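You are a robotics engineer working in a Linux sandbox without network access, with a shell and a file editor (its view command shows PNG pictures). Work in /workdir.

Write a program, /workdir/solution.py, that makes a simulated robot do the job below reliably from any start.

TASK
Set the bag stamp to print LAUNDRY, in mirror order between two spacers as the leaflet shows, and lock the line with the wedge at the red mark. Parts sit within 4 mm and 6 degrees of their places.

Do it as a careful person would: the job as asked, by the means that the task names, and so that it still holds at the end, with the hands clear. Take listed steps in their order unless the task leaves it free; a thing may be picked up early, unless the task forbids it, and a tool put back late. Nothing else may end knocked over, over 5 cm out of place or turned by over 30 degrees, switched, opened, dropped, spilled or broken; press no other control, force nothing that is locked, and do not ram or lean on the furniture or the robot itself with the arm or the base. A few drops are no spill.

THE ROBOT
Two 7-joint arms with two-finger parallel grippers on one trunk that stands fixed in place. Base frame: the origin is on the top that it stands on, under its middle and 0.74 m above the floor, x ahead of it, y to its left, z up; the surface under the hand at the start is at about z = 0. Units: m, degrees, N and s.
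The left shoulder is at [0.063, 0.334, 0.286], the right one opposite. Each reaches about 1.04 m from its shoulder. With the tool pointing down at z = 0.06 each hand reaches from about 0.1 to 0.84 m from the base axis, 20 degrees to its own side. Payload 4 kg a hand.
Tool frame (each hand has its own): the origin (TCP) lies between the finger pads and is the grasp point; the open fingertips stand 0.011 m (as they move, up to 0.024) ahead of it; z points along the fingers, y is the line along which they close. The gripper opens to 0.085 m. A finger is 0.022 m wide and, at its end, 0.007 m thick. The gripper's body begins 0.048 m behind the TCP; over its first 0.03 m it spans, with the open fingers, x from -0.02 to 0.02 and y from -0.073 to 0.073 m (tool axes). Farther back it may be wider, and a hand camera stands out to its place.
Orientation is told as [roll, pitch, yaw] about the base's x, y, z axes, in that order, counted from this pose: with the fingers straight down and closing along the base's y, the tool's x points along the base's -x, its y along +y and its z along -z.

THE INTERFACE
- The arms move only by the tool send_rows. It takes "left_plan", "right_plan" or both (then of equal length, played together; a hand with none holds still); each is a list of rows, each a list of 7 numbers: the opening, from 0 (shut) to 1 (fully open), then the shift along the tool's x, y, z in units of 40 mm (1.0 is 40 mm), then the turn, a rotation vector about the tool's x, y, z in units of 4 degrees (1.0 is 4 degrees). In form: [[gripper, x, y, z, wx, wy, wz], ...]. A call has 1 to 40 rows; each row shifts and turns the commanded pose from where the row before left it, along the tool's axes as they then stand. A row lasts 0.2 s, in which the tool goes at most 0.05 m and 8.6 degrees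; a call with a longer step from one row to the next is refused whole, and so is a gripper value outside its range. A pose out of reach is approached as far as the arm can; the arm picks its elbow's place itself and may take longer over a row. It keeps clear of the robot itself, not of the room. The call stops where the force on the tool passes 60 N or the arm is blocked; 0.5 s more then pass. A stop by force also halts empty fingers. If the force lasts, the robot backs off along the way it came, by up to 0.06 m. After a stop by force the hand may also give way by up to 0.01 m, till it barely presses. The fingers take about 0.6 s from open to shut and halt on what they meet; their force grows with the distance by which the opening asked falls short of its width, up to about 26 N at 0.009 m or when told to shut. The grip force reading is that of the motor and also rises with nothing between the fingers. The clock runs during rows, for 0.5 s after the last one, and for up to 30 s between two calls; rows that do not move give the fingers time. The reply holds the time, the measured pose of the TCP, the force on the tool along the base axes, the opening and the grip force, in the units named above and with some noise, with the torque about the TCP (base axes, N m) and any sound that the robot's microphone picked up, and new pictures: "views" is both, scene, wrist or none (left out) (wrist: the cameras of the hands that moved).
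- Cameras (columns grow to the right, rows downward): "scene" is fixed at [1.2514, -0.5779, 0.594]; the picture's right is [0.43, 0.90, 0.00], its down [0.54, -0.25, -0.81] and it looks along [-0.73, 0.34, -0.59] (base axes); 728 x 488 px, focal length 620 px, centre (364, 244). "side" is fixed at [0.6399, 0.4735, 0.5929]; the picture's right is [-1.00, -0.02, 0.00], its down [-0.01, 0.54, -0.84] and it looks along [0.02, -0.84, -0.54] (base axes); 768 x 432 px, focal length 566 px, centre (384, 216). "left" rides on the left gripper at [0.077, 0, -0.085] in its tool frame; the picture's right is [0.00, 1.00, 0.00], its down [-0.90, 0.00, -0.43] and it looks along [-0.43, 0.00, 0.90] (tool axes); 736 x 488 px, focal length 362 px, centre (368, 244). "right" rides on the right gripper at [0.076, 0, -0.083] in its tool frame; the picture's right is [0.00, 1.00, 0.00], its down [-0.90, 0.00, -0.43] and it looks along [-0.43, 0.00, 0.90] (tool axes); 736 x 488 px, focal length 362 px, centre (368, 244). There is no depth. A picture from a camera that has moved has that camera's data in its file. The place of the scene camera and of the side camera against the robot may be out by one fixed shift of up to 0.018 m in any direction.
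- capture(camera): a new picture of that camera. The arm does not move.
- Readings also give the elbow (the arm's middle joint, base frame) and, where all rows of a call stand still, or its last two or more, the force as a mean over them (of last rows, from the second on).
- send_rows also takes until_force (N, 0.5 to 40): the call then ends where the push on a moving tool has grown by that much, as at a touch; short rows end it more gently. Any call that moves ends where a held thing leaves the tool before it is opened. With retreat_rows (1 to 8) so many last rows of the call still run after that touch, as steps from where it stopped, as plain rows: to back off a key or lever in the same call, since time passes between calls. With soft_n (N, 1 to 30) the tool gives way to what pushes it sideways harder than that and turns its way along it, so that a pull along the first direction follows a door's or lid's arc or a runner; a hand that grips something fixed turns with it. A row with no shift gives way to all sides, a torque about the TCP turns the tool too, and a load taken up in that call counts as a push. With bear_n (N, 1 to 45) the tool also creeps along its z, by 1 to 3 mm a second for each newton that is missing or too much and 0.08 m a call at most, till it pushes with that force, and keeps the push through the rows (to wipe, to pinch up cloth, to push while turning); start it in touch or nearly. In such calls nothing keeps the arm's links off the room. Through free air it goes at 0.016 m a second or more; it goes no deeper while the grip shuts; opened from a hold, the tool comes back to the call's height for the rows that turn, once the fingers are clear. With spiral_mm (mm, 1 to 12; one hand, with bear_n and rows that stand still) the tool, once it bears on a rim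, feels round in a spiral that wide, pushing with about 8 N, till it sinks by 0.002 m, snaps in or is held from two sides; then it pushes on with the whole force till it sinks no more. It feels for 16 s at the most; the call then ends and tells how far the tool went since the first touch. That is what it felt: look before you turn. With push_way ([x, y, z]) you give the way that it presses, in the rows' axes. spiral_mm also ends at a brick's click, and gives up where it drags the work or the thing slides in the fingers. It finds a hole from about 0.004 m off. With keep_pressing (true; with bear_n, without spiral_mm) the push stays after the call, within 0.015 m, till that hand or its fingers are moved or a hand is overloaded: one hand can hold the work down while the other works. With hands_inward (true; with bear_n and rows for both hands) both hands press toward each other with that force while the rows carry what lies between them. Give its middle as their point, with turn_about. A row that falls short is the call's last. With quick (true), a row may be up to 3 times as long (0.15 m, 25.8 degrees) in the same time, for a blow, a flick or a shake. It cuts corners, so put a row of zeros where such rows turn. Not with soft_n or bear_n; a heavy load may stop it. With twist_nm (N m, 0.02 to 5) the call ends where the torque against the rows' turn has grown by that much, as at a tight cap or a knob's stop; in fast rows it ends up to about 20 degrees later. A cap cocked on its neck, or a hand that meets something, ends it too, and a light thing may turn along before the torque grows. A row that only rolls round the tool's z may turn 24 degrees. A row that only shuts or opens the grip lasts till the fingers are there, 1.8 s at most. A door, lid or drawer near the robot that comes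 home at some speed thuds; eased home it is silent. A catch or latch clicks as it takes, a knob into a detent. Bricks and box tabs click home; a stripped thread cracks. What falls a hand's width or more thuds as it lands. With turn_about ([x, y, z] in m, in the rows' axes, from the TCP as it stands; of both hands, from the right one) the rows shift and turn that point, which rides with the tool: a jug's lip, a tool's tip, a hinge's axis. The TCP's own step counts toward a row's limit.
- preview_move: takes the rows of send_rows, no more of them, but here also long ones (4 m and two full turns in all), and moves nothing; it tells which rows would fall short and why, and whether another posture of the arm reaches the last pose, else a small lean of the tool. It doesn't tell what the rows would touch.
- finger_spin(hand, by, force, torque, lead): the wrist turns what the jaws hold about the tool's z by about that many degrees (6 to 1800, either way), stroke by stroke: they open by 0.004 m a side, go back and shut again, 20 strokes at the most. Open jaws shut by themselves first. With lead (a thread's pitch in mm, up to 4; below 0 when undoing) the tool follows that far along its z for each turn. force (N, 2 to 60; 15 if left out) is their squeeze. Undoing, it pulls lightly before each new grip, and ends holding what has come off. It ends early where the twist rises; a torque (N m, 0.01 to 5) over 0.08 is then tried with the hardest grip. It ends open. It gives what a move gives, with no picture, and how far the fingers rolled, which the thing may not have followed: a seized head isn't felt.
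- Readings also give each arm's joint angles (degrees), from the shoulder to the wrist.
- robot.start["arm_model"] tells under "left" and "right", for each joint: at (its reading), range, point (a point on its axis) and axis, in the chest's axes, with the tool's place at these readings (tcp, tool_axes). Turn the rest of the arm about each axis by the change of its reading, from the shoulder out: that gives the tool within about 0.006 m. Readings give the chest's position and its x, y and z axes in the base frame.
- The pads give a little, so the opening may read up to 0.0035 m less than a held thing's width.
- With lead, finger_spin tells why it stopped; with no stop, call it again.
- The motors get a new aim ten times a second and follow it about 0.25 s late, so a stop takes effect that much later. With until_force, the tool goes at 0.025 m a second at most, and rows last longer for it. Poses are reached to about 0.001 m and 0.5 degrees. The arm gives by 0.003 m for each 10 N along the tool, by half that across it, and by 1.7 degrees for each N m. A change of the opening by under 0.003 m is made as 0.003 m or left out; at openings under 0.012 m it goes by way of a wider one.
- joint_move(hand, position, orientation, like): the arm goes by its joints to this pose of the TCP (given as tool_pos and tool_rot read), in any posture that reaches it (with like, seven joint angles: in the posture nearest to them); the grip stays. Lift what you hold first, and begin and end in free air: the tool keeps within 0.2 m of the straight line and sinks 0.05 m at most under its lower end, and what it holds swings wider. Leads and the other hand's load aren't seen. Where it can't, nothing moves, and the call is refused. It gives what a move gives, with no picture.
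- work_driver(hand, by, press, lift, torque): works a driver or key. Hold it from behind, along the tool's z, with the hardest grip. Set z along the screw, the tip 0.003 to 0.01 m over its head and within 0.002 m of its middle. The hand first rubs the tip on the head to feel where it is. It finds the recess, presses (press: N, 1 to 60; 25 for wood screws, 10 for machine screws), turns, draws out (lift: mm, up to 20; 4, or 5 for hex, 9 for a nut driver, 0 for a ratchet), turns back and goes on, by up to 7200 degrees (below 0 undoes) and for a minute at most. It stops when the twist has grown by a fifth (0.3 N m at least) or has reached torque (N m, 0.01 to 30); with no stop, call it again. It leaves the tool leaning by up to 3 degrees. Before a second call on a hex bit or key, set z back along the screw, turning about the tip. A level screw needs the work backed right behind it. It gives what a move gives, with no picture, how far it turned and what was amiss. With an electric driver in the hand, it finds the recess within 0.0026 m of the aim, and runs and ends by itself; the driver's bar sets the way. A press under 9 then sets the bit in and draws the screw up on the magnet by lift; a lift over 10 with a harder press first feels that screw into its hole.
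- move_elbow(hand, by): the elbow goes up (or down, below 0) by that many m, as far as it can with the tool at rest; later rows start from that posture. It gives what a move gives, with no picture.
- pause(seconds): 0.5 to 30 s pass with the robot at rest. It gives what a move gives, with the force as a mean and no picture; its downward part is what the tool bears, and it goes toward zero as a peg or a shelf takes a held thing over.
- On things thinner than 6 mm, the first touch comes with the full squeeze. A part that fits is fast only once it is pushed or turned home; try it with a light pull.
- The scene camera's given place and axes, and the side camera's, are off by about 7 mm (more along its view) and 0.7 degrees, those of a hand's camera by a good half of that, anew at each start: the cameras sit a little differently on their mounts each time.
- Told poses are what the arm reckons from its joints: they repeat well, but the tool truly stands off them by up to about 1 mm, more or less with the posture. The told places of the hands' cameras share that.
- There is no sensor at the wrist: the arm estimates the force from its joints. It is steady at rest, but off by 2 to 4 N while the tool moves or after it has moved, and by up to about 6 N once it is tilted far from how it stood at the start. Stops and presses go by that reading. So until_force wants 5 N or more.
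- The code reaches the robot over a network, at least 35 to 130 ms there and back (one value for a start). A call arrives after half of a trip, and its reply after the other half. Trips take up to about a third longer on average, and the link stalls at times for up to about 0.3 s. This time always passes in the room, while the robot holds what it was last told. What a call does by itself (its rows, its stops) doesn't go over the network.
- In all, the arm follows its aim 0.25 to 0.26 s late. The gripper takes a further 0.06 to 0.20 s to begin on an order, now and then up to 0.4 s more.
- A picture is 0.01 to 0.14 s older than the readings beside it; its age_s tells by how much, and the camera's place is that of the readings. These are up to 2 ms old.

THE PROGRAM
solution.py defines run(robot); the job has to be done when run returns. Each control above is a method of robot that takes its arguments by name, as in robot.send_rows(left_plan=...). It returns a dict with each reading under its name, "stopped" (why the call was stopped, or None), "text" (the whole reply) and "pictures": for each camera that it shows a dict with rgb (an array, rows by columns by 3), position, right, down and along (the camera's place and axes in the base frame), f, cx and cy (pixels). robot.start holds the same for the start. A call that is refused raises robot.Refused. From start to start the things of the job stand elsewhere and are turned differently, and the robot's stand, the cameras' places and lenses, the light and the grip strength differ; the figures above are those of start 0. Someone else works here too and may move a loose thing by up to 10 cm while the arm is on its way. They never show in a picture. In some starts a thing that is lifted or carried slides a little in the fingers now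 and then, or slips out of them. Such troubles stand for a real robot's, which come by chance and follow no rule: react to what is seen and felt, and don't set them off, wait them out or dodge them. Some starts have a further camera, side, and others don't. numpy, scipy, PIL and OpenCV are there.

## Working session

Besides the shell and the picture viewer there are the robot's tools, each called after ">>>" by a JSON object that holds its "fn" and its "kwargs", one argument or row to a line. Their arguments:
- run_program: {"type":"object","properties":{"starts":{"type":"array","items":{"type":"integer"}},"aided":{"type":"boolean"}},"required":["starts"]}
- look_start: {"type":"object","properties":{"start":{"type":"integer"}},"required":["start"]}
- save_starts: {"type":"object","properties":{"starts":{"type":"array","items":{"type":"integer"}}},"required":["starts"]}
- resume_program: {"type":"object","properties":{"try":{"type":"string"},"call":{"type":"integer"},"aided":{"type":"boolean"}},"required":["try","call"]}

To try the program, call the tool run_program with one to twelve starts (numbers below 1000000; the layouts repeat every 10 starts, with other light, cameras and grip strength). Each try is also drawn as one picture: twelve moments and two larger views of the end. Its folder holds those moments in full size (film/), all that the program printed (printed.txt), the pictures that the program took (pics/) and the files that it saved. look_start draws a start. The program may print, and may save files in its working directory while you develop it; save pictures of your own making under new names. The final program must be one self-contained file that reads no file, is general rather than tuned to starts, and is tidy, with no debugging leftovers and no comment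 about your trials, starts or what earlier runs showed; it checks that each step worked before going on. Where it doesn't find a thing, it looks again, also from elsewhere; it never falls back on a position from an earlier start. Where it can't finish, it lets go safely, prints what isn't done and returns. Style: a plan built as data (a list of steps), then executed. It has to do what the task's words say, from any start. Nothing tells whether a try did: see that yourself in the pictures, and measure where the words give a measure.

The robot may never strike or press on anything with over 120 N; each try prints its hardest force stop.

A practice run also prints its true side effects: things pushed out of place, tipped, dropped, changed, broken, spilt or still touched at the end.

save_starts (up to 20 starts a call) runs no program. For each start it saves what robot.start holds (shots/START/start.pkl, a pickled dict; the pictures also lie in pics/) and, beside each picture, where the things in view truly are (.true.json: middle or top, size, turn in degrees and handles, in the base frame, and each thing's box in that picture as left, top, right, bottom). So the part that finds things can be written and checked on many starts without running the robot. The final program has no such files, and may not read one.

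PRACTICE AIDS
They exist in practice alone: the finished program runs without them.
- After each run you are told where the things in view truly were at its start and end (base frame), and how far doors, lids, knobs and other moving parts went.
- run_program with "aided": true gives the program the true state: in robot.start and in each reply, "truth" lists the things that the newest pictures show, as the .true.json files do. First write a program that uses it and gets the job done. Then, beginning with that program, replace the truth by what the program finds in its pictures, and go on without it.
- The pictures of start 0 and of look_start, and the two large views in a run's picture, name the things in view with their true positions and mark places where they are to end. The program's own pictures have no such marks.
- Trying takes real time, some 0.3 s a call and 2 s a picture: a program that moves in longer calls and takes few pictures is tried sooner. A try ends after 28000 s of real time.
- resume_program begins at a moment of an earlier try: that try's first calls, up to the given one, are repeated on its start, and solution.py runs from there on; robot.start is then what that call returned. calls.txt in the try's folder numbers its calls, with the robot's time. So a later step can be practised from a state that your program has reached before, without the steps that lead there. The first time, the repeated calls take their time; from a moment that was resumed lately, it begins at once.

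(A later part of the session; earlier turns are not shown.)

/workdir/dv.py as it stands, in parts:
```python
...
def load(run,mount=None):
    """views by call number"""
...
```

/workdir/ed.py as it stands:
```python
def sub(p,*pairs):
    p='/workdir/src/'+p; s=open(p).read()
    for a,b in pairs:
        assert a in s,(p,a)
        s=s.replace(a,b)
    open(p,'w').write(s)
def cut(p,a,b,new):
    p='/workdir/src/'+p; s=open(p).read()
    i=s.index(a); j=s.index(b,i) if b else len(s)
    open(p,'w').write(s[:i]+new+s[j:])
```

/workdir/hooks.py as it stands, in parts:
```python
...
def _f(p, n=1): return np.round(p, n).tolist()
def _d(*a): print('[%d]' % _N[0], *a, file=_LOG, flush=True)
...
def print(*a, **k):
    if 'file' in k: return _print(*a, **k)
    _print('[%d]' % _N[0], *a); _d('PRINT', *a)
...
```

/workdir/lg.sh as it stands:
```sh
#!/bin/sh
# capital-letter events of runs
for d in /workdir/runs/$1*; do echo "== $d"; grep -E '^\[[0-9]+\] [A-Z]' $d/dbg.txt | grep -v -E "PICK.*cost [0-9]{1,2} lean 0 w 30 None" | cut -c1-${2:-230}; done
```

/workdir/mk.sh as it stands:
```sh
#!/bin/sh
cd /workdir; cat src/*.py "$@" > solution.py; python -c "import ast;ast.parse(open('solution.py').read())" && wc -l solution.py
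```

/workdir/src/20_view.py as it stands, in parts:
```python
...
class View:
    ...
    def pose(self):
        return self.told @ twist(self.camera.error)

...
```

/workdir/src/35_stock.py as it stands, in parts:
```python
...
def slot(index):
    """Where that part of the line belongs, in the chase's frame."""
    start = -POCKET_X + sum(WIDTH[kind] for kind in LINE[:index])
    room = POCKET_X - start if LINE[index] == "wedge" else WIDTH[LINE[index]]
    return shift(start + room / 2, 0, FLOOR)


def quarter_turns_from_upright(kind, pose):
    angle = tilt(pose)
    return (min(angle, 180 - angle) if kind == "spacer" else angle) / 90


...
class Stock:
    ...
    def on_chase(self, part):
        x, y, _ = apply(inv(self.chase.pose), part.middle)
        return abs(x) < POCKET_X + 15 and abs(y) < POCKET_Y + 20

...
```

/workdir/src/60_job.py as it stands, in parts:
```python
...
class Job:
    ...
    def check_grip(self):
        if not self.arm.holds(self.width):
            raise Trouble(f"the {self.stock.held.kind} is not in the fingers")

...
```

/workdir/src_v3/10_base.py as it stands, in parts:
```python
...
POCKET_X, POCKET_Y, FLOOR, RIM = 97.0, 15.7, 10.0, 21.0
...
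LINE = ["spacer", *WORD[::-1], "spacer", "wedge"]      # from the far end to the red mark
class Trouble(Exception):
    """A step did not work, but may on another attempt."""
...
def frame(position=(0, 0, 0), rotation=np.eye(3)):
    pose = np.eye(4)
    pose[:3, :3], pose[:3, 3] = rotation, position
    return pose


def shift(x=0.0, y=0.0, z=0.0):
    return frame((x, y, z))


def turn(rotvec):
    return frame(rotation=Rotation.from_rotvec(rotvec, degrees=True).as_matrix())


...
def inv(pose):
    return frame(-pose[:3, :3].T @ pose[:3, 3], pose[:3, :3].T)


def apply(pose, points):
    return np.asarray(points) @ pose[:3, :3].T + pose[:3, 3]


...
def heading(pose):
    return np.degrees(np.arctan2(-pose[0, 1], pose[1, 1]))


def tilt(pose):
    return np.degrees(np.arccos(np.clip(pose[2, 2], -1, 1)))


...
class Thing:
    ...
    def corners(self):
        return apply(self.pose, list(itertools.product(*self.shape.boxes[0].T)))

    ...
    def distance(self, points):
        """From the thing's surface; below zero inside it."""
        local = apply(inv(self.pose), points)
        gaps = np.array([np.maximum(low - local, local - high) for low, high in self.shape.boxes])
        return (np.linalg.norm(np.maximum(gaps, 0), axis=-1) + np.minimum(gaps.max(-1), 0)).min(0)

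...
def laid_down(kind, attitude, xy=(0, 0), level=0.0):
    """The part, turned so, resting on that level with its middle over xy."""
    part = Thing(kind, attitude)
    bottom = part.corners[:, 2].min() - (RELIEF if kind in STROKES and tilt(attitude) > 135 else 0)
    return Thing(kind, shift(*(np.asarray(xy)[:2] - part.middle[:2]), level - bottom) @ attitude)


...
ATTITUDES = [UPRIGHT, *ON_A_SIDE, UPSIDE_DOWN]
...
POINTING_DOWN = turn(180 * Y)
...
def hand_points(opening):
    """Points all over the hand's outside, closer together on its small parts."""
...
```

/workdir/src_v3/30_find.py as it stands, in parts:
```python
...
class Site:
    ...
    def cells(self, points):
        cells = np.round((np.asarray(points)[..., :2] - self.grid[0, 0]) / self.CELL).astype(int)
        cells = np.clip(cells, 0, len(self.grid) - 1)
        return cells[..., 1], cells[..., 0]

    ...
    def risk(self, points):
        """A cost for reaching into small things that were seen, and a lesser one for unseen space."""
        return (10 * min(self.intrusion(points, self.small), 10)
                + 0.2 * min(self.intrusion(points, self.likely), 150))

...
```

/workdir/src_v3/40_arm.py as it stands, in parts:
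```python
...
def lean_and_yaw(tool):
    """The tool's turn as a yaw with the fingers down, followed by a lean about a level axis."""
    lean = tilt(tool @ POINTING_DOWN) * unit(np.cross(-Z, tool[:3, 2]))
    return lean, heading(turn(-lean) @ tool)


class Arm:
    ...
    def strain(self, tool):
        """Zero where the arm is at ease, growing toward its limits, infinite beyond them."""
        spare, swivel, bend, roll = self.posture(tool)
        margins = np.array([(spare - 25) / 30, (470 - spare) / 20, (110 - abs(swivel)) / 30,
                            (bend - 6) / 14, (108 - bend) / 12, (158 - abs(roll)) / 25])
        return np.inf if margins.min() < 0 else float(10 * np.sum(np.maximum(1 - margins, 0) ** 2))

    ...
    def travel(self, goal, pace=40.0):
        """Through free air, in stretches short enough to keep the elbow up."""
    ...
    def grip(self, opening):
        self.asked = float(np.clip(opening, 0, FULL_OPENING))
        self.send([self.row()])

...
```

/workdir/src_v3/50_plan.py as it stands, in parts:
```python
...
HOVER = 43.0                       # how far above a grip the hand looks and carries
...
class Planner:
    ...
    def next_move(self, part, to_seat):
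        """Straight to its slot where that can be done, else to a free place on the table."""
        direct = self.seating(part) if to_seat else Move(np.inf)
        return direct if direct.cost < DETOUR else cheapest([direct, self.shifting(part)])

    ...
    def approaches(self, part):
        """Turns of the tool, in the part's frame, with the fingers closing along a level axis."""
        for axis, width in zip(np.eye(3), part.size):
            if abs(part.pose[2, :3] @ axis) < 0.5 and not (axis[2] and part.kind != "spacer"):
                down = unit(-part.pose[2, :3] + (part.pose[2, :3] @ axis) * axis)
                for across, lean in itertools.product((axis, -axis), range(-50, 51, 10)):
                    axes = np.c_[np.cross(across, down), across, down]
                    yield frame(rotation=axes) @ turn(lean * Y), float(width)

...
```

>>> {"fn": "run_program", "kwargs": {
  "starts": [102,103,104,106,107,110],
  "aided": true
}}

```text
start 102: the program ran to its end; ended at 494 s after 344 calls; force stops 0; side effects: none; picture: runs/010_start102/film.png
truly, at the start (base frame, m): stamp chase middle [0.438, -0.28, 0.011], turned -84.0 degrees; spacer block middle [0.516, -0.021, 0.011], turned -26.0 degrees; letter y block middle [0.676, -0.466, 0.014], turned 132.0 degrees; letter r block middle [0.819, -0.364, 0.014], turned 173.0 degrees; letter d block middle [0.324, -0.125, 0.014], turned -172.0 degrees; letter n block middle [0.797, -0.299, 0.014], turned -127.0 degrees; letter u block middle [0.434, -0.076, 0.014], turned -126.0 degrees; letter a block middle [0.534, -0.074, 0.014], turned 26.0 degrees; letter l block middle [0.723, -0.388, 0.014], turned -179.0 degrees; spacer block middle [0.603, -0.122, 0.011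], turned -109.0 degrees; locking wedge middle [0.609, -0.183, 0.012], turned 70.0 degrees; leaflet middle [0.333, -0.527, 0.133], turned 129.0 degrees; letter p block middle [0.496, -0.149, 0.014], turned 135.0 degrees; leaflet middle [0.219, -0.743, 0.133], turned -45.0 degrees; letter t block middle [0.657, -0.31, 0.014], turned -45.0 degrees; letter v block middle [0.734, -0.281, 0.014], turned 135.0 degrees
truly, at the end (base frame, m): stamp chase middle [0.438, -0.28, 0.011], turned -84.0 degrees; spacer block middle [0.447, -0.356, 0.021], turned -84.0 degrees; letter y block middle [0.431, -0.21, 0.024], turned -84.0 degrees; letter r block middle [0.433, -0.232, 0.024], turned -84.0 degrees; letter d block middle [0.435, -0.252, 0.024], turned -84.0 degrees; letter n block middle [0.437, -0.274, 0.024], turned -84.0 degrees; letter u block middle [0.44, -0.297, 0.024], turned -84.0 degrees; letter a block middle [0.443, -0.319, 0.024], turned -84.0 degrees; letter l block middle [0.445, -0.34, 0.024], turned -84.0 degrees; spacer block middle [0.429, -0.19, 0.021], turned -84.0 degrees; locking wedge middle [0.448, -0.368, 0.022], turned 96.0 degrees; letter p block middle [0.496, -0.149, 0.014], turned 135.0 degrees; leaflet middle [0.333, -0.527, 0.133], turned 129.0 degrees; letter t block middle [0.657, -0.31, 0.014], turned -45.0 degrees; letter v block middle [0.734, -0.281, 0.014], turned 135.0 degrees; teal t-shirt middle [0.126, 0.14, 0.025], its own corners (two of the hem, then the upper outer ends) [[0.145, 0.192, 0.006], [0.127, 0.133, 0.005], [0.059, 0.161, 0.004], [0.238, 0.09, 0.005]], the middle of its top edge [0.119, 0.083, 0.005], 22% lying open
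[252] Looking again: the hand was stopped on its way, or lost what it held.
[341] The stamp is set to print LAUNDRY and locked.

start 103: the program ran to its end; ended at 411 s after 289 calls; force stops 0; side effects: none; picture: runs/010_start103/film.png
truly, at the start (base frame, m): stamp chase middle [0.469, -0.278, 0.011], turned 157.0 degrees; spacer block middle [0.513, -0.047, 0.011], turned 134.0 degrees; letter y block middle [0.399, -0.119, 0.014], turned -169.0 degrees; letter r block middle [0.798, -0.299, 0.014], turned 117.0 degrees; letter d block middle [0.638, -0.133, 0.014], turned 68.0 degrees; letter n block middle [0.72, -0.404, 0.014], turned 57.0 degrees; letter u block middle [0.477, 0.013, 0.014], turned -150.0 degrees; letter a block middle [0.635, -0.365, 0.014], turned -60.0 degrees; letter l block middle [0.674, -0.189, 0.014], turned -28.0 degrees; spacer block middle [0.485, -0.085, 0.011], turned -140.0 degrees; locking wedge middle [0.567, -0.388, 0.012], turned 128.0 degrees; leaflet middle [0.378, -0.51, 0.133], turned 126.0 degrees; letter t block middle [0.657, -0.31, 0.014], turned -45.0 degrees; letter p block middle [0.496, -0.149, 0.014], turned 135.0 degrees; letter v block middle [0.734, -0.281, 0.014], turned 135.0 degrees
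truly, at the end (base frame, m): stamp chase middle [0.469, -0.278, 0.011], turned 157.0 degrees; spacer block middle [0.398, -0.248, 0.021], turned 157.0 degrees; letter y block middle [0.534, -0.305, 0.024], turned 157.0 degrees; letter r block middle [0.513, -0.296, 0.024], turned 157.0 degrees; letter d block middle [0.494, -0.289, 0.024], turned 157.0 degrees; letter n block middle [0.474, -0.28, 0.024], turned 157.0 degrees; letter u block middle [0.453, -0.271, 0.024], turned 157.0 degrees; letter a block middle [0.432, -0.262, 0.024], turned 157.0 degrees; letter l block middle [0.413, -0.254, 0.024], turned 157.0 degrees; spacer block middle [0.552, -0.312, 0.021], turned 157.0 degrees; locking wedge middle [0.387, -0.243, 0.022], turned 158.0 degrees; letter p block middle [0.496, -0.149, 0.014], turned 135.0 degrees; leaflet middle [0.378, -0.51, 0.133], turned 126.0 degrees; letter t block middle [0.657, -0.31, 0.014], turned -45.0 degrees; letter v block middle [0.734, -0.281, 0.014], turned 135.0 degrees; teal t-shirt middle [0.126, 0.14, 0.025], its own corners (two of the hem, then the upper outer ends) [[0.145, 0.192, 0.006], [0.127, 0.133, 0.005], [0.059, 0.161, 0.004], [0.238, 0.09, 0.005]], the middle of its top edge [0.119, 0.083, 0.005], 22% lying open
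[286] The stamp is set to print LAUNDRY and locked.

start 104: the program ran to its end; ended at 403 s after 298 calls; force stops 0; side effects: none; picture: runs/010_start104/film.png
truly, at the start (base frame, m): stamp chase middle [0.487, -0.29, 0.011], turned -58.0 degrees; spacer block middle [0.621, -0.132, 0.011], turned -34.0 degrees; letter y block middle [0.679, -0.441, 0.014], turned -25.0 degrees; letter r block middle [0.773, -0.247, 0.014], turned -138.0 degrees; letter d block middle [0.519, -0.077, 0.014], turned 86.0 degrees; letter n block middle [0.643, -0.395, 0.014], turned 45.0 degrees; letter u block middle [0.376, -0.182, 0.014], turned 63.0 degrees; letter a block middle [0.697, -0.382, 0.014], turned 26.0 degrees; letter l block middle [0.767, -0.412, 0.014], turned 96.0 degrees; spacer block middle [0.349, -0.131, 0.011], turned -4.0 degrees; locking wedge middle [0.579, -0.413, 0.012], turned 7.0 degrees; leaflet middle [0.376, -0.5, 0.133], turned 139.0 degrees; letter p block middle [0.496, -0.149, 0.014], turned 135.0 degrees; letter t block middle [0.657, -0.31, 0.014], turned -45.0 degrees; letter v block middle [0.734, -0.281, 0.014], turned 135.0 degrees; leaflet middle [0.219, -0.743, 0.133], turned -45.0 degrees
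truly, at the end (base frame, m): stamp chase middle [0.487, -0.29, 0.011], turned -58.0 degrees; spacer block middle [0.528, -0.356, 0.021], turned -58.0 degrees; letter y block middle [0.45, -0.23, 0.024], turned -58.0 degrees; letter r block middle [0.462, -0.249, 0.024], turned -58.0 degrees; letter d block middle [0.472, -0.267, 0.024], turned -58.0 degrees; letter n block middle [0.484, -0.286, 0.024], turned 122.0 degrees; letter u block middle [0.496, -0.305, 0.024], turned -58.0 degrees; letter a block middle [0.508, -0.325, 0.024], turned -58.0 degrees; letter l block middle [0.519, -0.342, 0.024], turned -58.0 degrees; spacer block middle [0.44, -0.214, 0.021], turned -58.0 degrees; locking wedge middle [0.535, -0.368, 0.022], turned -58.0 degrees; letter p block middle [0.496, -0.149, 0.014], turned 135.0 degrees; letter t block middle [0.657, -0.31, 0.014], turned -45.0 degrees; leaflet middle [0.376, -0.5, 0.133], turned 139.0 degrees; letter v block middle [0.734, -0.281, 0.014], turned 135.0 degrees; teal t-shirt middle [0.126, 0.14, 0.025], its own corners (two of the hem, then the upper outer ends) [[0.145, 0.192, 0.006], [0.127, 0.133, 0.005], [0.059, 0.161, 0.004], [0.238, 0.09, 0.005]], the middle of its top edge [0.119, 0.083, 0.005], 22% lying open
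[295] The stamp is set to print LAUNDRY and locked.

start 106: the program ran to its end; ended at 468 s after 331 calls; force stops 0; side effects: none; picture: runs/010_start106/film.png
truly, at the start (base frame, m): stamp chase middle [0.481, -0.325, 0.011], turned -84.0 degrees; spacer block middle [0.349, -0.253, 0.011], turned 154.0 degrees; letter y block middle [0.811, -0.45, 0.014], turned -140.0 degrees; letter r block middle [0.676, -0.382, 0.014], turned -6.0 degrees; letter d block middle [0.392, -0.136, 0.014], turned -121.0 degrees; letter n block middle [0.591, -0.433, 0.014], turned -127.0 degrees; letter u block middle [0.64, -0.214, 0.014], turned -64.0 degrees; letter a block middle [0.684, -0.17, 0.014], turned 12.0 degrees; letter l block middle [0.698, -0.446, 0.014], turned 89.0 degrees; spacer block middle [0.453, -0.057, 0.011], turned 23.0 degrees; locking wedge middle [0.569, -0.091, 0.012], turned 20.0 degrees; leaflet middle [0.364, -0.538, 0.133], turned 134.0 degrees; letter p block middle [0.496, -0.149, 0.014], turned 135.0 degrees; leaflet middle [0.219, -0.743, 0.133], turned -45.0 degrees; letter t block middle [0.657, -0.31, 0.014], turned -45.0 degrees; letter v block middle [0.734, -0.281, 0.014], turned 135.0 degrees
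truly, at the end (base frame, m): stamp chase middle [0.481, -0.325, 0.011], turned -84.0 degrees; spacer block middle [0.489, -0.402, 0.021], turned 95.0 degrees; letter y block middle [0.474, -0.255, 0.024], turned -84.0 degrees; letter r block middle [0.476, -0.277, 0.024], turned -84.0 degrees; letter d block middle [0.478, -0.297, 0.024], turned -84.0 degrees; letter n block middle [0.48, -0.319, 0.024], turned -84.0 degrees; letter u block middle [0.483, -0.342, 0.024], turned -84.0 degrees; letter a block middle [0.485, -0.365, 0.024], turned -84.0 degrees; letter l block middle [0.487, -0.385, 0.024], turned -84.0 degrees; spacer block middle [0.472, -0.235, 0.021], turned -84.0 degrees; locking wedge middle [0.49, -0.415, 0.022], turned 96.0 degrees; leaflet middle [0.364, -0.538, 0.133], turned 134.0 degrees; letter t block middle [0.657, -0.31, 0.014], turned -45.0 degrees; letter p block middle [0.496, -0.149, 0.014], turned 135.0 degrees; letter v block middle [0.734, -0.281, 0.014], turned 135.0 degrees; teal t-shirt middle [0.126, 0.14, 0.025], its own corners (two of the hem, then the upper outer ends) [[0.145, 0.192, 0.006], [0.127, 0.133, 0.005], [0.059, 0.161, 0.004], [0.238, 0.09, 0.005]], the middle of its top edge [0.119, 0.083, 0.005], 22% lying open
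[195] Looking again: the hand was stopped on its way, or lost what it held.
[215] Looking again: the A is not where it was.
[328] The stamp is set to print LAUNDRY and locked.

start 107: the program ran to its end; ended at 388 s after 275 calls; force stops 0; side effects: none; picture: runs/010_start107/film.png
truly, at the start (base frame, m): stamp chase middle [0.505, -0.332, 0.011], turned 146.0 degrees; spacer block middle [0.541, -0.057, 0.011], turned 94.0 degrees; letter y block middle [0.651, -0.224, 0.014], turned -176.0 degrees; letter r block middle [0.724, -0.236, 0.014], turned 131.0 degrees; letter d block middle [0.385, -0.147, 0.014], turned 11.0 degrees; letter n block middle [0.716, -0.403, 0.014], turned 103.0 degrees; letter u block middle [0.597, -0.162, 0.014], turned 29.0 degrees; letter a block middle [0.614, -0.291, 0.014], turned 123.0 degrees; letter l block middle [0.559, -0.115, 0.014], turned 33.0 degrees; spacer block middle [0.3, -0.189, 0.011], turned 79.0 degrees; locking wedge middle [0.42, -0.056, 0.012], turned 126.0 degrees; leaflet middle [0.403, -0.549, 0.133], turned 139.0 degrees; letter t block middle [0.657, -0.31, 0.014], turned -45.0 degrees; letter p block middle [0.496, -0.149, 0.014], turned 135.0 degrees; leaflet middle [0.218, -0.743, 0.133], turned -45.0 degrees; letter v block middle [0.734, -0.281, 0.014], turned 135.0 degrees
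truly, at the end (base frame, m): stamp chase middle [0.505, -0.332, 0.011], turned 146.0 degrees; spacer block middle [0.58, -0.381, 0.021], turned -34.0 degrees; letter y block middle [0.564, -0.37, 0.024], turned 146.0 degrees; letter r block middle [0.545, -0.358, 0.024], turned 146.0 degrees; letter d block middle [0.528, -0.347, 0.024], turned 146.0 degrees; letter n block middle [0.51, -0.334, 0.024], turned 146.0 degrees; letter u block middle [0.491, -0.322, 0.024], turned 146.0 degrees; letter a block middle [0.472, -0.309, 0.024], turned 146.0 degrees; letter l block middle [0.454, -0.298, 0.024], turned 146.0 degrees; spacer block middle [0.441, -0.288, 0.021], turned 146.0 degrees; locking wedge middle [0.43, -0.281, 0.022], turned 146.0 degrees; letter t block middle [0.657, -0.31, 0.014], turned -45.0 degrees; letter p block middle [0.496, -0.149, 0.014], turned 135.0 degrees; leaflet middle [0.403, -0.549, 0.133], turned 139.0 degrees; letter v block middle [0.734, -0.281, 0.014], turned 135.0 degrees; teal t-shirt middle [0.126, 0.14, 0.025], its own corners (two of the hem, then the upper outer ends) [[0.145, 0.192, 0.006], [0.127, 0.133, 0.005], [0.059, 0.161, 0.004], [0.238, 0.09, 0.005]], the middle of its top edge [0.119, 0.083, 0.005], 22% lying open
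[272] The stamp is set to print LAUNDRY and locked.

start 110: the program ran to its end; ended at 426 s after 324 calls; force stops 0; side effects: none; picture: runs/010_start110/film.png
truly, at the start (base frame, m): stamp chase middle [0.551, -0.391, 0.011], turned -22.0 degrees; spacer block middle [0.477, -0.029, 0.011], turned 73.0 degrees; letter y block middle [0.771, -0.417, 0.014], turned -40.0 degrees; letter r block middle [0.71, -0.228, 0.014], turned -7.0 degrees; letter d block middle [0.359, -0.216, 0.014], turned -103.0 degrees; letter n block middle [0.844, -0.448, 0.014], turned 130.0 degrees; letter u block middle [0.451, -0.25, 0.014], turned 107.0 degrees; letter a block middle [0.423, -0.297, 0.014], turned 45.0 degrees; letter l block middle [0.807, -0.341, 0.014], turned -131.0 degrees; spacer block middle [0.462, -0.086, 0.011], turned 20.0 degrees; locking wedge middle [0.69, -0.343, 0.012], turned -141.0 degrees; leaflet middle [0.378, -0.549, 0.133], turned 131.0 degrees; letter p block middle [0.496, -0.149, 0.014], turned 135.0 degrees; leaflet middle [0.219, -0.743, 0.133], turned -45.0 degrees; teal t-shirt middle [0.126, 0.14, 0.025], its own corners (two of the hem, then the upper outer ends) [[0.145, 0.192, 0.006], [0.127, 0.133, 0.005], [0.059, 0.161, 0.004], [0.238, 0.09, 0.005]], the middle of its top edge [0.119, 0.083, 0.005], 22% lying open; letter t block middle [0.657, -0.31, 0.014], turned -45.0 degrees
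truly, at the end (base frame, m): stamp chase middle [0.551, -0.391, 0.011], turned -22.0 degrees; spacer block middle [0.622, -0.42, 0.021], turned -22.0 degrees; letter y block middle [0.485, -0.365, 0.024], turned -22.0 degrees; letter r block middle [0.506, -0.374, 0.024], turned -22.0 degrees; letter d block middle [0.525, -0.382, 0.024], turned -22.0 degrees; letter n block middle [0.545, -0.39, 0.024], turned 158.0 degrees; letter u block middle [0.567, -0.398, 0.024], turned -22.0 degrees; letter a block middle [0.588, -0.406, 0.024], turned -22.0 degrees; letter l block middle [0.607, -0.414, 0.024], turned -22.0 degrees; spacer block middle [0.467, -0.358, 0.021], turned -22.0 degrees; locking wedge middle [0.634, -0.425, 0.022], turned 158.0 degrees; letter t block middle [0.657, -0.31, 0.014], turned -45.0 degrees; leaflet middle [0.378, -0.549, 0.133], turned 131.0 degrees; letter v block middle [0.734, -0.281, 0.014], turned 135.0 degrees; letter p block middle [0.496, -0.149, 0.014], turned 135.0 degrees; teal t-shirt middle [0.126, 0.14, 0.025], its own corners (two of the hem, then the upper outer ends) [[0.145, 0.192, 0.006], [0.127, 0.133, 0.005], [0.059, 0.161, 0.004], [0.238, 0.09, 0.005]], the middle of its top edge [0.119, 0.083, 0.005], 22% lying open
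[321] The stamp is set to print LAUNDRY and locked.
```

```bash
cd /workdir; ./lg.sh 010 200; grep -h elbow runs/010*/dbg.txt; grep -h "confirm chase" runs/010*/dbg.txt | awk '{print $NF}' | sort | head -8 | tr '\n' ' '
```

```text
== /workdir/runs/010_start102
[22] TAKE 6 missing [] new [('spacer', [603.0, -122.0, 11.0], 0, 0.81, 'TRUE-est [-0.2, 0.4, 0.0] tilt 0/0'), ('spacer', [515.0, -21.0, 11.0], 0, 0.79, 'TRUE-est [0.7, 0.3, 0.0] tilt 0/0'), ('wedge', 
[34] TAKE 4 missing [] new [] cpu 0
[77] PICK R [819.0, -364.0, 13.0] tilt 0 cost 56 lean 20 w 30 ([598.0, -372.0, 0.0], 0) [86.0, -3.0, 40.0, -8.0]
[136] PICK N [797.0, -299.0, 13.0] tilt 0 cost 55 lean 20 w 30 ([568.0, -290.0, 0.0], 0) [62.0, 20.0, 56.0, -112.0]
[190] FEEL [0.1, 0.7, -7.2, -0.0, -0.2, -0.2] [-0.9, 1.0, -0.7]
[235] UNFIRM 0.75 TRUE-est [0.2, 0.2, -0.1] tilt 0/0
[235] HOLD L [0.0, 0.0, -0.0, 0.0, 0.0, -0.2] 0.75 0.75 TRUE-est [0.2, 0.2, -0.1] tilt 0/0 -> TRUE-est [0.2, 0.1, -0.1] tilt 0/0
[252] STOPPED stopped in row 3 (right hand): the held thing left the tool; the comma
[252] PRINT Looking again: the hand was stopped on its way, or lost what it held.
[266] TAKE 4 missing [] new [('spacer', [528.0, -45.0, 7.0], 90, 0.89, 'TRUE-est [0.1, -0.4, 0.0] tilt 90/90')] cpu 2
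[269] PICK spacer [528.0, -45.0, 7.0] tilt 90 cost 114 lean 40 w 30 ([680.0, -222.0, 22.0], 180) [294.0, -81.0, 38.0, -145.0]
[281] UNFIRM 0.46 TRUE-est [-0.2, -0.1, 0.2] tilt 180/180
[281] HOLD spacer [-0.4, 0.3, 0.6, -0.0, -3.0, 0.0] 0.46 0.93 TRUE-est [-0.2, -0.1, 0.2] tilt 180/180 -> TRUE-est [-0.0, -0.3, -0.9] tilt 180/177
[320] UNFIRM 0.78 TRUE-est [-0.5, 0.5, -0.0] tilt 1/0
[320] HOLD wedge [1.2, 0.2, -1.4, 0.0, -1.3, -0.1] 0.78 1.0 TRUE-est [-0.5, 0.5, -0.0] tilt 1/0 -> TRUE-est [0.4, 0.4, -1.5] tilt 1/2
[333] FEEL [-0.0, 0.4, -14.5, 0.2, 0.2, 0.1] [-2.0, 0.2, 2.2]
[341] PRINT The stamp is set to print LAUNDRY and locked.
== /workdir/runs/010_start103
[22] TAKE 6 missing [] new [('spacer', [513.0, -48.0, 11.0], 0, 0.91, 'TRUE-est [-0.1, 0.6, 0.0] tilt 0/0'), ('spacer', [485.0, -85.0, 11.0], 0, 0.87, 'TRUE-est [-0.1, -0.3, 0.0] tilt 0/0'), ('wedge',
[34] TAKE 4 missing [] new [] cpu 0
[45] UNFIRM 0.73 TRUE-est [-0.9, -0.0, -0.1] tilt 0/0
[45] HOLD spacer [-0.2, 0.2, 1.2, 0.0, 0.5, -0.1] 0.73 1.0 TRUE-est [-0.9, -0.0, -0.1] tilt 0/0 -> TRUE-est [-1.0, -0.2, 1.1] tilt 0/0
[48] UNFIRM 0.49 TRUE-est [-0.5, 0.3, 1.4] tilt 1/0
[48] HOLD spacer [1.5, -0.1, -2.6, 0.0, 0.9, 0.0] 0.49 0.96 TRUE-est [-0.5, 0.3, 1.4] tilt 1/0 -> TRUE-est [1.1, 0.4, -1.2] tilt 1/1
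[77] PICK R [799.0, -299.0, 12.0] tilt 0 cost 56 lean 20 w 20 ([608.0, -452.0, 0.0], 0) [95.0, 14.0, 42.0, 38.0]
[103] UNFIRM 0.75 TRUE-est [-0.0, 0.3, 0.5] tilt 0/0
[103] HOLD R [0.0, 0.2, -0.0, -0.0, -0.0, 0.2] 0.75 0.75 TRUE-est [-0.0, 0.3, 0.5] tilt 0/0 -> TRUE-est [0.0, 0.1, 0.5] tilt 0/0
[106] UNFIRM 0.7 TRUE-est [0.6, 0.3, 0.4] tilt 0/0
[106] HOLD R [0.0, 0.0, -0.0, -0.0, 0.0, 0.0] 0.7 0.7 TRUE-est [0.6, 0.3, 0.4] tilt 0/0 -> TRUE-est [0.6, 0.3, 0.4] tilt 0/0
[125] UNFIRM 0.79 TRUE-est [0.5, 0.7, -0.2] tilt 0/0
[125] HOLD D [-0.1, 0.2, -0.0, -0.0, -0.0, 0.0] 0.79 0.79 TRUE-est [0.5, 0.7, -0.2] tilt 0/0 -> TRUE-est [0.4, 0.6, -0.2] tilt 0/0
[128] UNFIRM 0.74 TRUE-est [-0.1, 0.9, 0.4] tilt 0/0
[128] HOLD D [-0.0, 0.0, 0.0, -0.0, -0.0, 0.2] 0.74 0.74 TRUE-est [-0.1, 0.9, 0.4] tilt 0/0 -> TRUE-est [-0.1, 0.9, 0.4] tilt 0/0
[146] UNFIRM 0.8 TRUE-est [0.7, 0.8, -0.2] tilt 0/0
[146] HOLD N [-0.4, 0.1, -0.0, -0.0, -0.0, -0.1] 0.8 0.8 TRUE-est [0.7, 0.8, -0.2] tilt 0/0 -> TRUE-est [0.3, 0.7, -0.2] tilt 0/0
[149] UNFIRM 0.77 TRUE-est [0.1, -0.3, 0.7] tilt 0/0
[149] HOLD N [-0.0, -0.0, -0.0, -0.0, -0.0, 0.0] 0.77 0.77 TRUE-est [0.1, -0.3, 0.7] tilt 0/0 -> TRUE-est [0.0, -0.3, 0.7] tilt 0/0
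[194] FEEL [-0.3, 0.1, -7.7, 0.0, -0.0, -0.2] [-1.5, 1.1, -0.1]
[250] SEATED 8 of 9 spacer [0.0, -0.0, 0.1, -0.1] 1.00 1.00
[278] FEEL [0.4, -0.1, -14.3, 0.0, 0.1, -0.1] [-2.6, 0.7, 2.3]
[286] PRINT The stamp is set to print LAUNDRY and locked.
== /workdir/runs/010_start104
[22] TAKE 6 missing [] new [('spacer', [621.0, -133.0, 11.0], 0, 0.91, 'TRUE-est [-0.3, 1.1, 0.0] tilt 0/0'), ('spacer', [349.0, -132.0, 11.0], 0, 0.78, 'TRUE-est [-0.4, 0.9, 0.0] tilt 0/0'), ('wedge'
[34] TAKE 4 missing [] new [] cpu 0
[45] UNFIRM 0.71 TRUE-est [-1.1, 0.0, -0.7] tilt 0/0
[45] HOLD spacer [-0.2, -0.3, 1.7, -0.0, 2.1, -0.0] 0.71 0.96 TRUE-est [-1.1, 0.0, -0.7] tilt 0/0 -> TRUE-est [-1.3, -0.3, 1.0] tilt 0/2
[77] PICK R [774.0, -248.0, 13.0] tilt 0 cost 53 lean 10 w 30 ([640.0, -222.0, 0.0], 0) [60.0, 7.0, 59.0, -138.0]
[201] PICK L [767.0, -413.0, 13.0] tilt 0 cost 52 lean 10 w 18 ([655.0, -402.0, 0.0], 0) [76.0, 3.0, 54.0, 15.0]
[260] SEATED 8 of 9 spacer [0.0, 0.3, -0.1, -0.2] 1.00 1.00
[274] UNFIRM 0.76 TRUE-est [-1.5, 0.0, -0.7] tilt 0/0
[274] HOLD wedge [-1.2, 0.2, 0.0, -0.0, 0.0, -0.1] 0.76 0.76 TRUE-est [-1.5, 0.0, -0.7] tilt 0/0 -> TRUE-est [-0.3, 0.2, -0.7] tilt 0/0
[287] FEEL [-0.4, -0.3, -14.5, -0.0, -0.0, -0.0] [-1.5, -1.1, 2.5]
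[295] PRINT The stamp is set to print LAUNDRY and locked.
== /workdir/runs/010_start106
[22] TAKE 6 missing [] new [('spacer', [349.0, -253.0, 11.0], 0, 0.89, 'TRUE-est [-0.4, 0.5, 0.0] tilt 0/0'), ('spacer', [453.0, -57.0, 11.0], 0, 0.89, 'TRUE-est [-0.2, -0.1, -0.0] tilt 0/0'), ('wedge
[34] TAKE 4 missing [] new [] cpu 0
[56] PICK Y [811.0, -450.0, 12.0] tilt 0 cost 60 lean 20 w 25 ([575.0, -520.0, 0.0], 0) [59.0, -18.0, 54.0, -57.0]
[106] UNFIRM 0.77 TRUE-est [-0.2, 0.3, 2.7] tilt 0/0
[106] HOLD R [1.8, -0.3, -0.0, 0.0, 0.0, -0.0] 0.77 0.77 TRUE-est [-0.2, 0.3, 2.7] tilt 0/0 -> TRUE-est [-2.0, -0.0, 2.7] tilt 0/0
[107] FEEL [-0.4, -0.3, -10.9, 0.0, 0.4, -0.0] [0.0, 0.2, 0.6]
[110] UNFIRM 0.77 TRUE-est [-2.4, -0.6, 2.2] tilt 0/0
[110] HOLD R [0.0, -0.0, -0.0, -0.0, 0.0, -0.0] 0.77 0.77 TRUE-est [-2.4, -0.6, 2.2] tilt 0/0 -> TRUE-est [-2.4, -0.6, 2.2] tilt 0/0
[175] UNFIRM 0.79 TRUE-est [-0.3, 0.0, -0.3] tilt 0/0
[175] HOLD U [0.0, -0.0, 0.0, 0.0, 0.0, 0.0] 0.79 0.79 TRUE-est [-0.3, 0.0, -0.3] tilt 0/0 -> TRUE-est [-0.3, 0.0, -0.3] tilt 0/0
[176] FEEL [0.3, -0.4, -7.8, -0.2, 0.0, 0.1] [-1.2, 0.9, 2.2]
[179] UNFIRM 0.79 TRUE-est [0.3, 0.3, -0.6] tilt 0/0
[179] HOLD U [-0.0, -0.0, 0.0, 0.0, 0.0, 0.0] 0.79 0.79 TRUE-est [0.3, 0.3, -0.6] tilt 0/0 -> TRUE-est [0.3, 0.2, -0.6] tilt 0/0
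[195] STOPPED stopped in row 9 (right hand): the held thing left the tool; the comma
[195] PRINT Looking again: the hand was stopped on its way, or lost what it held.
[209] TAKE 4 missing [] new [('A', [607.0, -248.0, 13.0], 0, 0.83, 'TRUE-est [0.3, 0.4, 0.5] tilt 0/0')] cpu 1
[215] CONFIRM A False [0.0, 0.0, 0.0, 0.0, 0.0, 0.0] 0.0 TRUE-est [-34.7, -51.6, 0.5] tilt 0/0
[215] PRINT Looking again: the A is not where it was.
[229] CONFIRM A False [0.0, 0.0, 0.0, 0.0, 0.0, 0.0] -0.0 TRUE-est [-34.7, -51.6, 0.5] tilt 0/0
[229] TAKE 4 missing [] new [('A', [572.0, -300.0, 12.0], 0, 0.84, 'TRUE-est [-0.4, 0.1, 0.5] tilt 0/0')] cpu 1
[268] UNFIRM 0.75 TRUE-est [-1.6, -0.2, 2.5] tilt 0/0
[268] HOLD L [-1.9, -0.3, -2.8, -0.0, -0.3, -0.0] 0.75 0.89 TRUE-est [-1.6, -0.2, 2.5] tilt 0/0 -> TRUE-est [0.3, -0.5, -0.3] tilt 0/0
[286] UNFIRM 0.77 TRUE-est [-0.2, -0.1, -0.3] tilt 0/0
[286] HOLD spacer [-1.1, -0.4, -0.7, -0.0, 1.1, 0.1] 0.77 0.93 TRUE-est [-0.2, -0.1, -0.3] tilt 0/0 -> TRUE-est [0.7, -0.5, -1.0] tilt 0/1
[320] FEEL [0.4, 1.1, -14.5, 0.2, -0.0, -0.1] [-1.2, 0.4, 2.2]
[328] PRINT The stamp is set to print LAUNDRY and locked.
== /workdir/runs/010_start107
[22] TAKE 6 missing [] new [('spacer', [541.0, -56.0, 11.0], 0, 0.81, 'TRUE-est [-0.5, -0.6, -0.0] tilt 0/0'), ('spacer', [301.0, -188.0, 11.0], 0, 0.8, 'TRUE-est [-1.2, -0.8, 0.0] tilt 0/0'), ('wedge
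[34] TAKE 4 missing [] new [] cpu 0
[155] UNFIRM 0.76 TRUE-est [-1.7, 0.4, -0.3] tilt 0/0
[155] HOLD U [-1.2, -0.4, 0.8, 0.0, 0.4, -0.1] 0.76 0.87 TRUE-est [-1.7, 0.4, -0.3] tilt 0/0 -> TRUE-est [-0.6, 0.0, 0.5] tilt 0/0
[181] FEEL [0.0, 0.5, -8.2, -0.2, -0.3, -0.2] [-2.4, 1.8, 0.2]
[236] SEATED 8 of 9 spacer [-0.1, -0.4, 0.2, 0.1] 1.00 1.00
[264] FEEL [-0.3, 0.3, -14.6, -0.4, -0.2, 0.0] [-1.8, -0.8, 1.7]
[272] PRINT The stamp is set to print LAUNDRY and locked.
== /workdir/runs/010_start110
[22] TAKE 6 missing [] new [('spacer', [477.0, -29.0, 11.0], 0, 0.87, 'TRUE-est [0.2, -0.2, -0.0] tilt 0/0'), ('spacer', [462.0, -86.0, 11.0], 0, 0.81, 'TRUE-est [0.0, 0.1, -0.0] tilt 0/0'), ('wedge',
[35] TAKE 4 missing [] new [] cpu 0
[57] PICK Y [771.0, -417.0, 13.0] tilt 0 cost 52 lean 10 w 30 ([570.0, -510.0, 0.0], 0) [64.0, -7.0, 58.0, -39.0]
[67] UNFIRM 0.78 TRUE-est [-0.8, 0.2, 3.1] tilt 2/0
[67] HOLD Y [-0.0, 0.2, -3.5, 0.0, -1.7, 0.2] 0.78 0.95 TRUE-est [-0.8, 0.2, 3.1] tilt 2/0 -> TRUE-est [0.3, 0.4, -0.2] tilt 2/2
[125] UNFIRM 0.8 TRUE-est [0.1, -0.7, 0.5] tilt 0/0
[125] HOLD D [0.1, 0.3, 0.0, 0.0, 0.0, 0.1] 0.8 0.8 TRUE-est [0.1, -0.7, 0.5] tilt 0/0 -> TRUE-est [-0.0, -0.4, 0.5] tilt 0/0
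[136] PICK N [844.0, -448.0, 12.0] tilt 0 cost 60 lean 30 w 30 ([570.0, -510.0, 0.0], 0) [53.0, -31.0, 50.0, -68.0]
[217] PICK L [807.0, -341.0, 13.0] tilt 0 cost 56 lean 20 w 18 ([570.0, -290.0, 0.0], 0) [68.0, -19.0, 51.0, -57.0]
[275] PICK wedge [691.0, -343.0, 12.0] tilt 0 cost 51 lean 0 w 10 ([570.0, -290.0, 0.0], 0) [102.0, -0.0, 59.0, -49.0]
[314] FEEL [0.7, -0.1, -14.4, -0.1, 0.3, -0.3] [-7.8, 0.5, 23.7]
[321] PRINT The stamp is set to print LAUNDRY and locked.
[271] elbow 0.041 0.539 -> 0.576 j3 44.9 -> 21.8 tool [-0.4, 0.1, 0.0] dt 2.5
[116] elbow 0.033 0.5019 -> 0.5309 j3 45.0 -> 22.7 tool [0.0, -0.5, 0.4] dt 1.7
[208] elbow 0.028 0.4919 -> 0.514 j3 -37.9 -> -19.8 tool [0.2, -0.2, 0.2] dt 1.6
[24] elbow 0.044 0.5928 -> 0.6319 j3 -52.2 -> -23.8 tool [0.7, -0.5, -0.3] dt 1.8
0.86 0.86 0.87 0.89 0.9 0.9 0.9 0.91 
```

```bash
cd /workdir && cat t_a.py t_s.py
```

```text
from dv import *
import time
for s,(arm,stock) in pickle.load(open('stocks.pkl','rb')).items():
    P=Planner(arm,stock); out=[]; t0=time.time()
    for i,k in enumerate(LINE):
        stock.set_count=i
        mv,p=min([(P.next_move(p,True),p) for p in stock.loose if p.kind==k],key=lambda o:o[0].cost)
        out.append('%s:%.0f'%(k[:2],mv.cost)+('' if mv.goal is None else '(r%.0f d%.0f l%.0f w%.0f)'%(apart(p.middle,arm.shoulder),P.seating(p).cost,tilt(mv.pose@mv.grip@POINTING_DOWN),mv.width)))
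        stock.loose.remove(p)
    print(s,' '.join(out),round(time.time()-t0,1))
from dv import *
import time
class R: pass
out={};ims=[]
for s in SURV:
    V,st,l=load('006_start%d'%s)
    r=R(); r.start=st; arm=Arm(r,'right')
    th=truths(alltruth(V)); vs=list(V.values())[:6]; cam=vs[0].camera; cam.learn_table_colour(vs)
    t0=time.time(); stock=Stock(); mid=arm.shoulder+550*X+50*Y
    stock.loose=merge_letters(cam,vs); calibrate(cam,vs,stock.loose,(3,2,2)); t1=time.time()
    stock.site=Site(vs,stock.things,mid,SURVEYED); t2=time.time(); stock.take(vs,mid,SURVEYED); t3=time.time()
    hs=[stock.site.heights[stock.site.cells(t.middle)] for t in stock.loose if t.kind in('spacer','wedge')]
    stock.site=Site(vs,stock.things,mid,SURVEYED); arm.robot=None
    print(s,stock.missing,fmt([t1-t0,t2-t1,t3-t2]),max(min(apart(t.middle,u.middle) for u in th if u.kind==t.kind) for t in stock.things).round(1),fmt(hs))
    out[s]=(arm,stock)
    ims.append(cv2.applyColorMap((np.sqrt(stock.site.heights/275)*255).astype(np.uint8)[::-1],cv2.COLORMAP_JET)[...,::-1])
save(ims,'v/a.png',4); pickle.dump(out,open('stocks.pkl','wb'))
```

```bash
cd /workdir && python - <<'E'
from ed import *
sub('50_plan.py',("            if abs(part.pose[2, :3] @ axis) < 0.5 and not (axis[2] and part.kind != \"spacer\"):","            if abs(part.pose[2, :3] @ axis) < 0.5:"))
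E
cat > t_h.py <<'E'
from dv import *
import time,sys
S=pickle.load(open('stocks.pkl','rb')); rng=np.random.default_rng(int(sys.argv[1]))
keys=list(S)
for kind,idx in (('spacer',0),('R',2),('L',7),('spacer',8),('wedge',9)):
  for where in ('table','pocket','rim','top'):
    if where=='top' and idx<2: continue
    out=[];t0=time.time()
    for a,att in enumerate(ATTITUDES):
        res=[]
        for rep in range(3):
            arm,stock=pickle.loads(pickle.dumps(S[keys[rng.integers(len(keys))]]))
            for k in LINE[:idx+1]:
                p=next(p for p in stock.loose if p.kind==k); stock.loose.remove(p)
            stock.set_count=idx
            for tr in range(200):
                C=stock.chase.pose
                if where=='table':
                    t=rng.uniform(); xy=t*p.middle+(1-t)*apply(C@slot(idx),np.zeros(3)); q=laid_down(kind,turn(rng.uniform(0,360)*Z)@att,xy+rng.normal(size=3)*15)
                elif where=='pocket':
                    q=laid_down(kind,turn((heading(C)+90*rng.integers(4))*Z)@att,apply(C@slot(idx),[rng.uniform(0,30),0,0]),FLOOR)
                elif where=='rim':
                    q=laid_down(kind,turn(rng.uniform(0,360)*Z)@att,apply(C@slot(idx),[rng.uniform(-30,30),rng.choice([-21,21]),0]),RIM)
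                else:
                    q=laid_down(kind,turn(rng.uniform(0,360)*Z)@att,apply(C@slot(idx-1),[rng.uniform(-20,0),0,0]),FLOOR+27)
                pts=apply(q.pose,(np.array(list(itertools.product(np.linspace(-.5,.5,5),repeat=3)))+Z/2)*q.size)
                if min(t.distance(pts).min() for t in stock.things)>-0.05 and (where!='table' or stock.site.small[stock.site.cells(pts)].max()==0): break
            else: res.append('-'); continue
            stock.loose.append(q); mv=Planner(arm,stock).next_move(q,True)
            res.append('X' if not np.isfinite(mv.cost) else '%.0f%s'%(mv.cost,'' if mv.goal is None else '^' if quarter_turns_from_upright(kind,mv.goal)<quarter_turns_from_upright(kind,q.pose)-.1 else '='))
        out.append(' '.join(res))
    print(kind,idx,where,' | '.join(out),'t%.0f'%(time.time()-t0),flush=True)
E
timeout 560 python t_h.py 0
```

```text
spacer 0 table 0 1 53= | 75^ 234= 86^ | 233= 76^ 86^ | 257= 242= 102^ | 90^ 97^ 115^ | 1 13 50= t20
spacer 0 pocket 0 0 0 | 90^ 234= 87^ | 84^ 82^ 234= | 278= 278= 239= | 240= 102^ 106^ | 0 0 1 t26
spacer 0 rim 1 0 1 | 76^ 93^ 232= | 122^ 84^ 95^ | 84^ 79^ 233= | 232= 80^ 232= | 1 0 1 t15
R 2 table 55= 0 1 | 238= 232= 232= | 232= 88^ 84^ | 142^ 237= 231= | 233= 241= 108^ | 263^ 258^ 262^ t26
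R 2 pocket 27 61= 67= | 233= 241= 242= | 122^ 86^ 85^ | 119^ 119^ 247= | 247= 118^ 148^ | 278^ 271^ 419= t54
R 2 rim 1 1 51= | 92^ 233= 233= | 95^ 232= 81^ | 231= 231= 232= | 99^ 84^ 85^ | 251^ 253^ 256^ t24
R 2 top 0 1 1 | 71^ 232= 73^ | 82^ 232= 232= | 103^ 80^ 73^ | 82^ 75^ 232= | 256^ 255^ 256^ t13
L 7 table 56= 2 55= | 90^ 232= 232= | 75^ 232= 232= | 234= 232= 88^ | 100^ 79^ 232= | 259^ 251^ 285^ t19
L 7 pocket 62= 61= 0 | 242= 242= 98^ | 242= 91^ 106^ | 257= 257= 256= | 257= 257= 257= | 291^ 290^ 290^ t45
L 7 rim 20 1 51= | 101^ 75^ 92^ | 87^ 82^ 103^ | 101^ 94^ 231= | 108^ 231= 119^ | 260^ 291^ 261^ t18
L 7 top 1 1 1 | 76^ 232= 232= | 232= 80^ 73^ | 231= 77^ 85^ | 231= 72^ 76^ | 249^ 253^ 249^ t12
spacer 8 table 52= 0 0 | 172^ 130^ 92^ | 82^ 78^ 93^ | 190^ 92^ 242= | 109^ 134^ 89^ | 1 1 1 t18
spacer 8 pocket 0 0 0 | 246= 248= 243= | 245= 244= 140^ | 278= 278= 278= | 278= 278= 278= | 0 0 0 t31
spacer 8 rim 0 0 50= | 86^ 232= 90^ | 84^ 70^ 93^ | 234= 234= 79^ | 232= 112^ 116^ | 0 0 0 t15
spacer 8 top 0 1 1 | 71^ 71^ 96^ | 83^ 98^ 98^ | 102^ 84^ 86^ | 92^ 162^ 88^ | 0 0 1 t9
wedge 9 table 0 1 1 | 236= 95^ 105^ | 232= 241= 91^ | 235= 241= 236= | 237= 149^ 99^ | 255^ 259^ 260^ t25
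wedge 9 pocket 0 0 1 | 93^ 238= 252= | 251= 251= 110^ | - - - | - - - | 293^ 431= 286^ t22
wedge 9 rim 0 1 0 | 74^ 91^ 91^ | 232= 94^ 74^ | 89^ 236= 235= | 235= 98^ 236= | 262^ 285^ 302^ t18
wedge 9 top 0 0 1 | 93^ 233= 70^ | 94^ 112^ 73^ | 99^ 109^ 167^ | 110^ 95^ 98^ | 253^ 259^ 259^ t13
```

```bash
cd /workdir && cat > xp_fault.py <<'E'


# ======== fault injection
_F = {'rng': None, 'left': 5, 'chase': 1}
_carry = Job.carry
def _faulty_carry(self, pose):
    if _F['rng'] is None: _F['rng'] = np.random.default_rng(int(_REC[0].start['pictures']['right']['rgb'].sum()))
    rng, arm, kind = _F['rng'], self.arm, self.stock.held.kind
    p = {'spacer': 0.45, 'wedge': 0.6}.get(kind, 0.25)
    if _F['left'] and rng.random() < p:
        _F['left'] -= 1
        foot = Thing(kind, pose).corners[:, 2].min()
        arm.travel(shift(z=HOVER) @ arm.aim, pace=12); self.check_grip()
        goal = shift(z=HOVER - foot) @ pose @ inv(self.hold)
        t = rng.uniform(0, 1) if rng.random() < 0.45 else rng.uniform(0.8, 1)
        (l0, y0), (l1, y1) = lean_and_yaw(arm.aim), lean_and_yaw(goal)
        way = arm.way(arm.aim, goal); w = way[min(int(t * len(way)), len(way) - 1)]
        at = frame((1 - t) * arm.aim[:3, 3] + t * goal[:3, 3], w[:3, :3])
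        lean = 0
        if rng.random() < 0.5:
            lean = rng.uniform(20, 45) * rng.choice([-1, 1]); tl = shift(z=12) @ at @ turn(lean * Y)
            if np.isfinite(arm.strain(tl)) and tilt(tl @ POINTING_DOWN) < 50 and self.stock.site.risk(apply(tl, hand_points(40.0))) < 1: at = tl
            else: lean = 0
        arm.travel(at, pace=20)
        _d('INJECT drop', kind, 't %.2f lean %.0f' % (t, lean), 'in chase frame', _f(apply(inv(self.stock.chase.pose), arm.position), 0))
        asked = arm.asked; arm.grip(self.width + 14); arm.grip(asked)
        self.busy_at = arm.position
        raise Trouble('injected drop')
    _carry(self, pose)
    if _F['chase'] and self.stock.on_chase(Thing(kind, pose)) and rng.random() < 0.06:
        _F['chase'] -= 1
        a = rng.uniform(0, 6.28); r = rng.uniform(20, 100); c = self.stock.chase
        c.pose = shift(r * np.cos(a), r * np.sin(a)) @ c.pose @ turn(rng.uniform(-20, 20) * Z)
        _d('INJECT chase belief', round(r))
Job.carry = _faulty_carry
E
./mk.sh hooks.py xp_fault.py
```

```text
1754 solution.py
```

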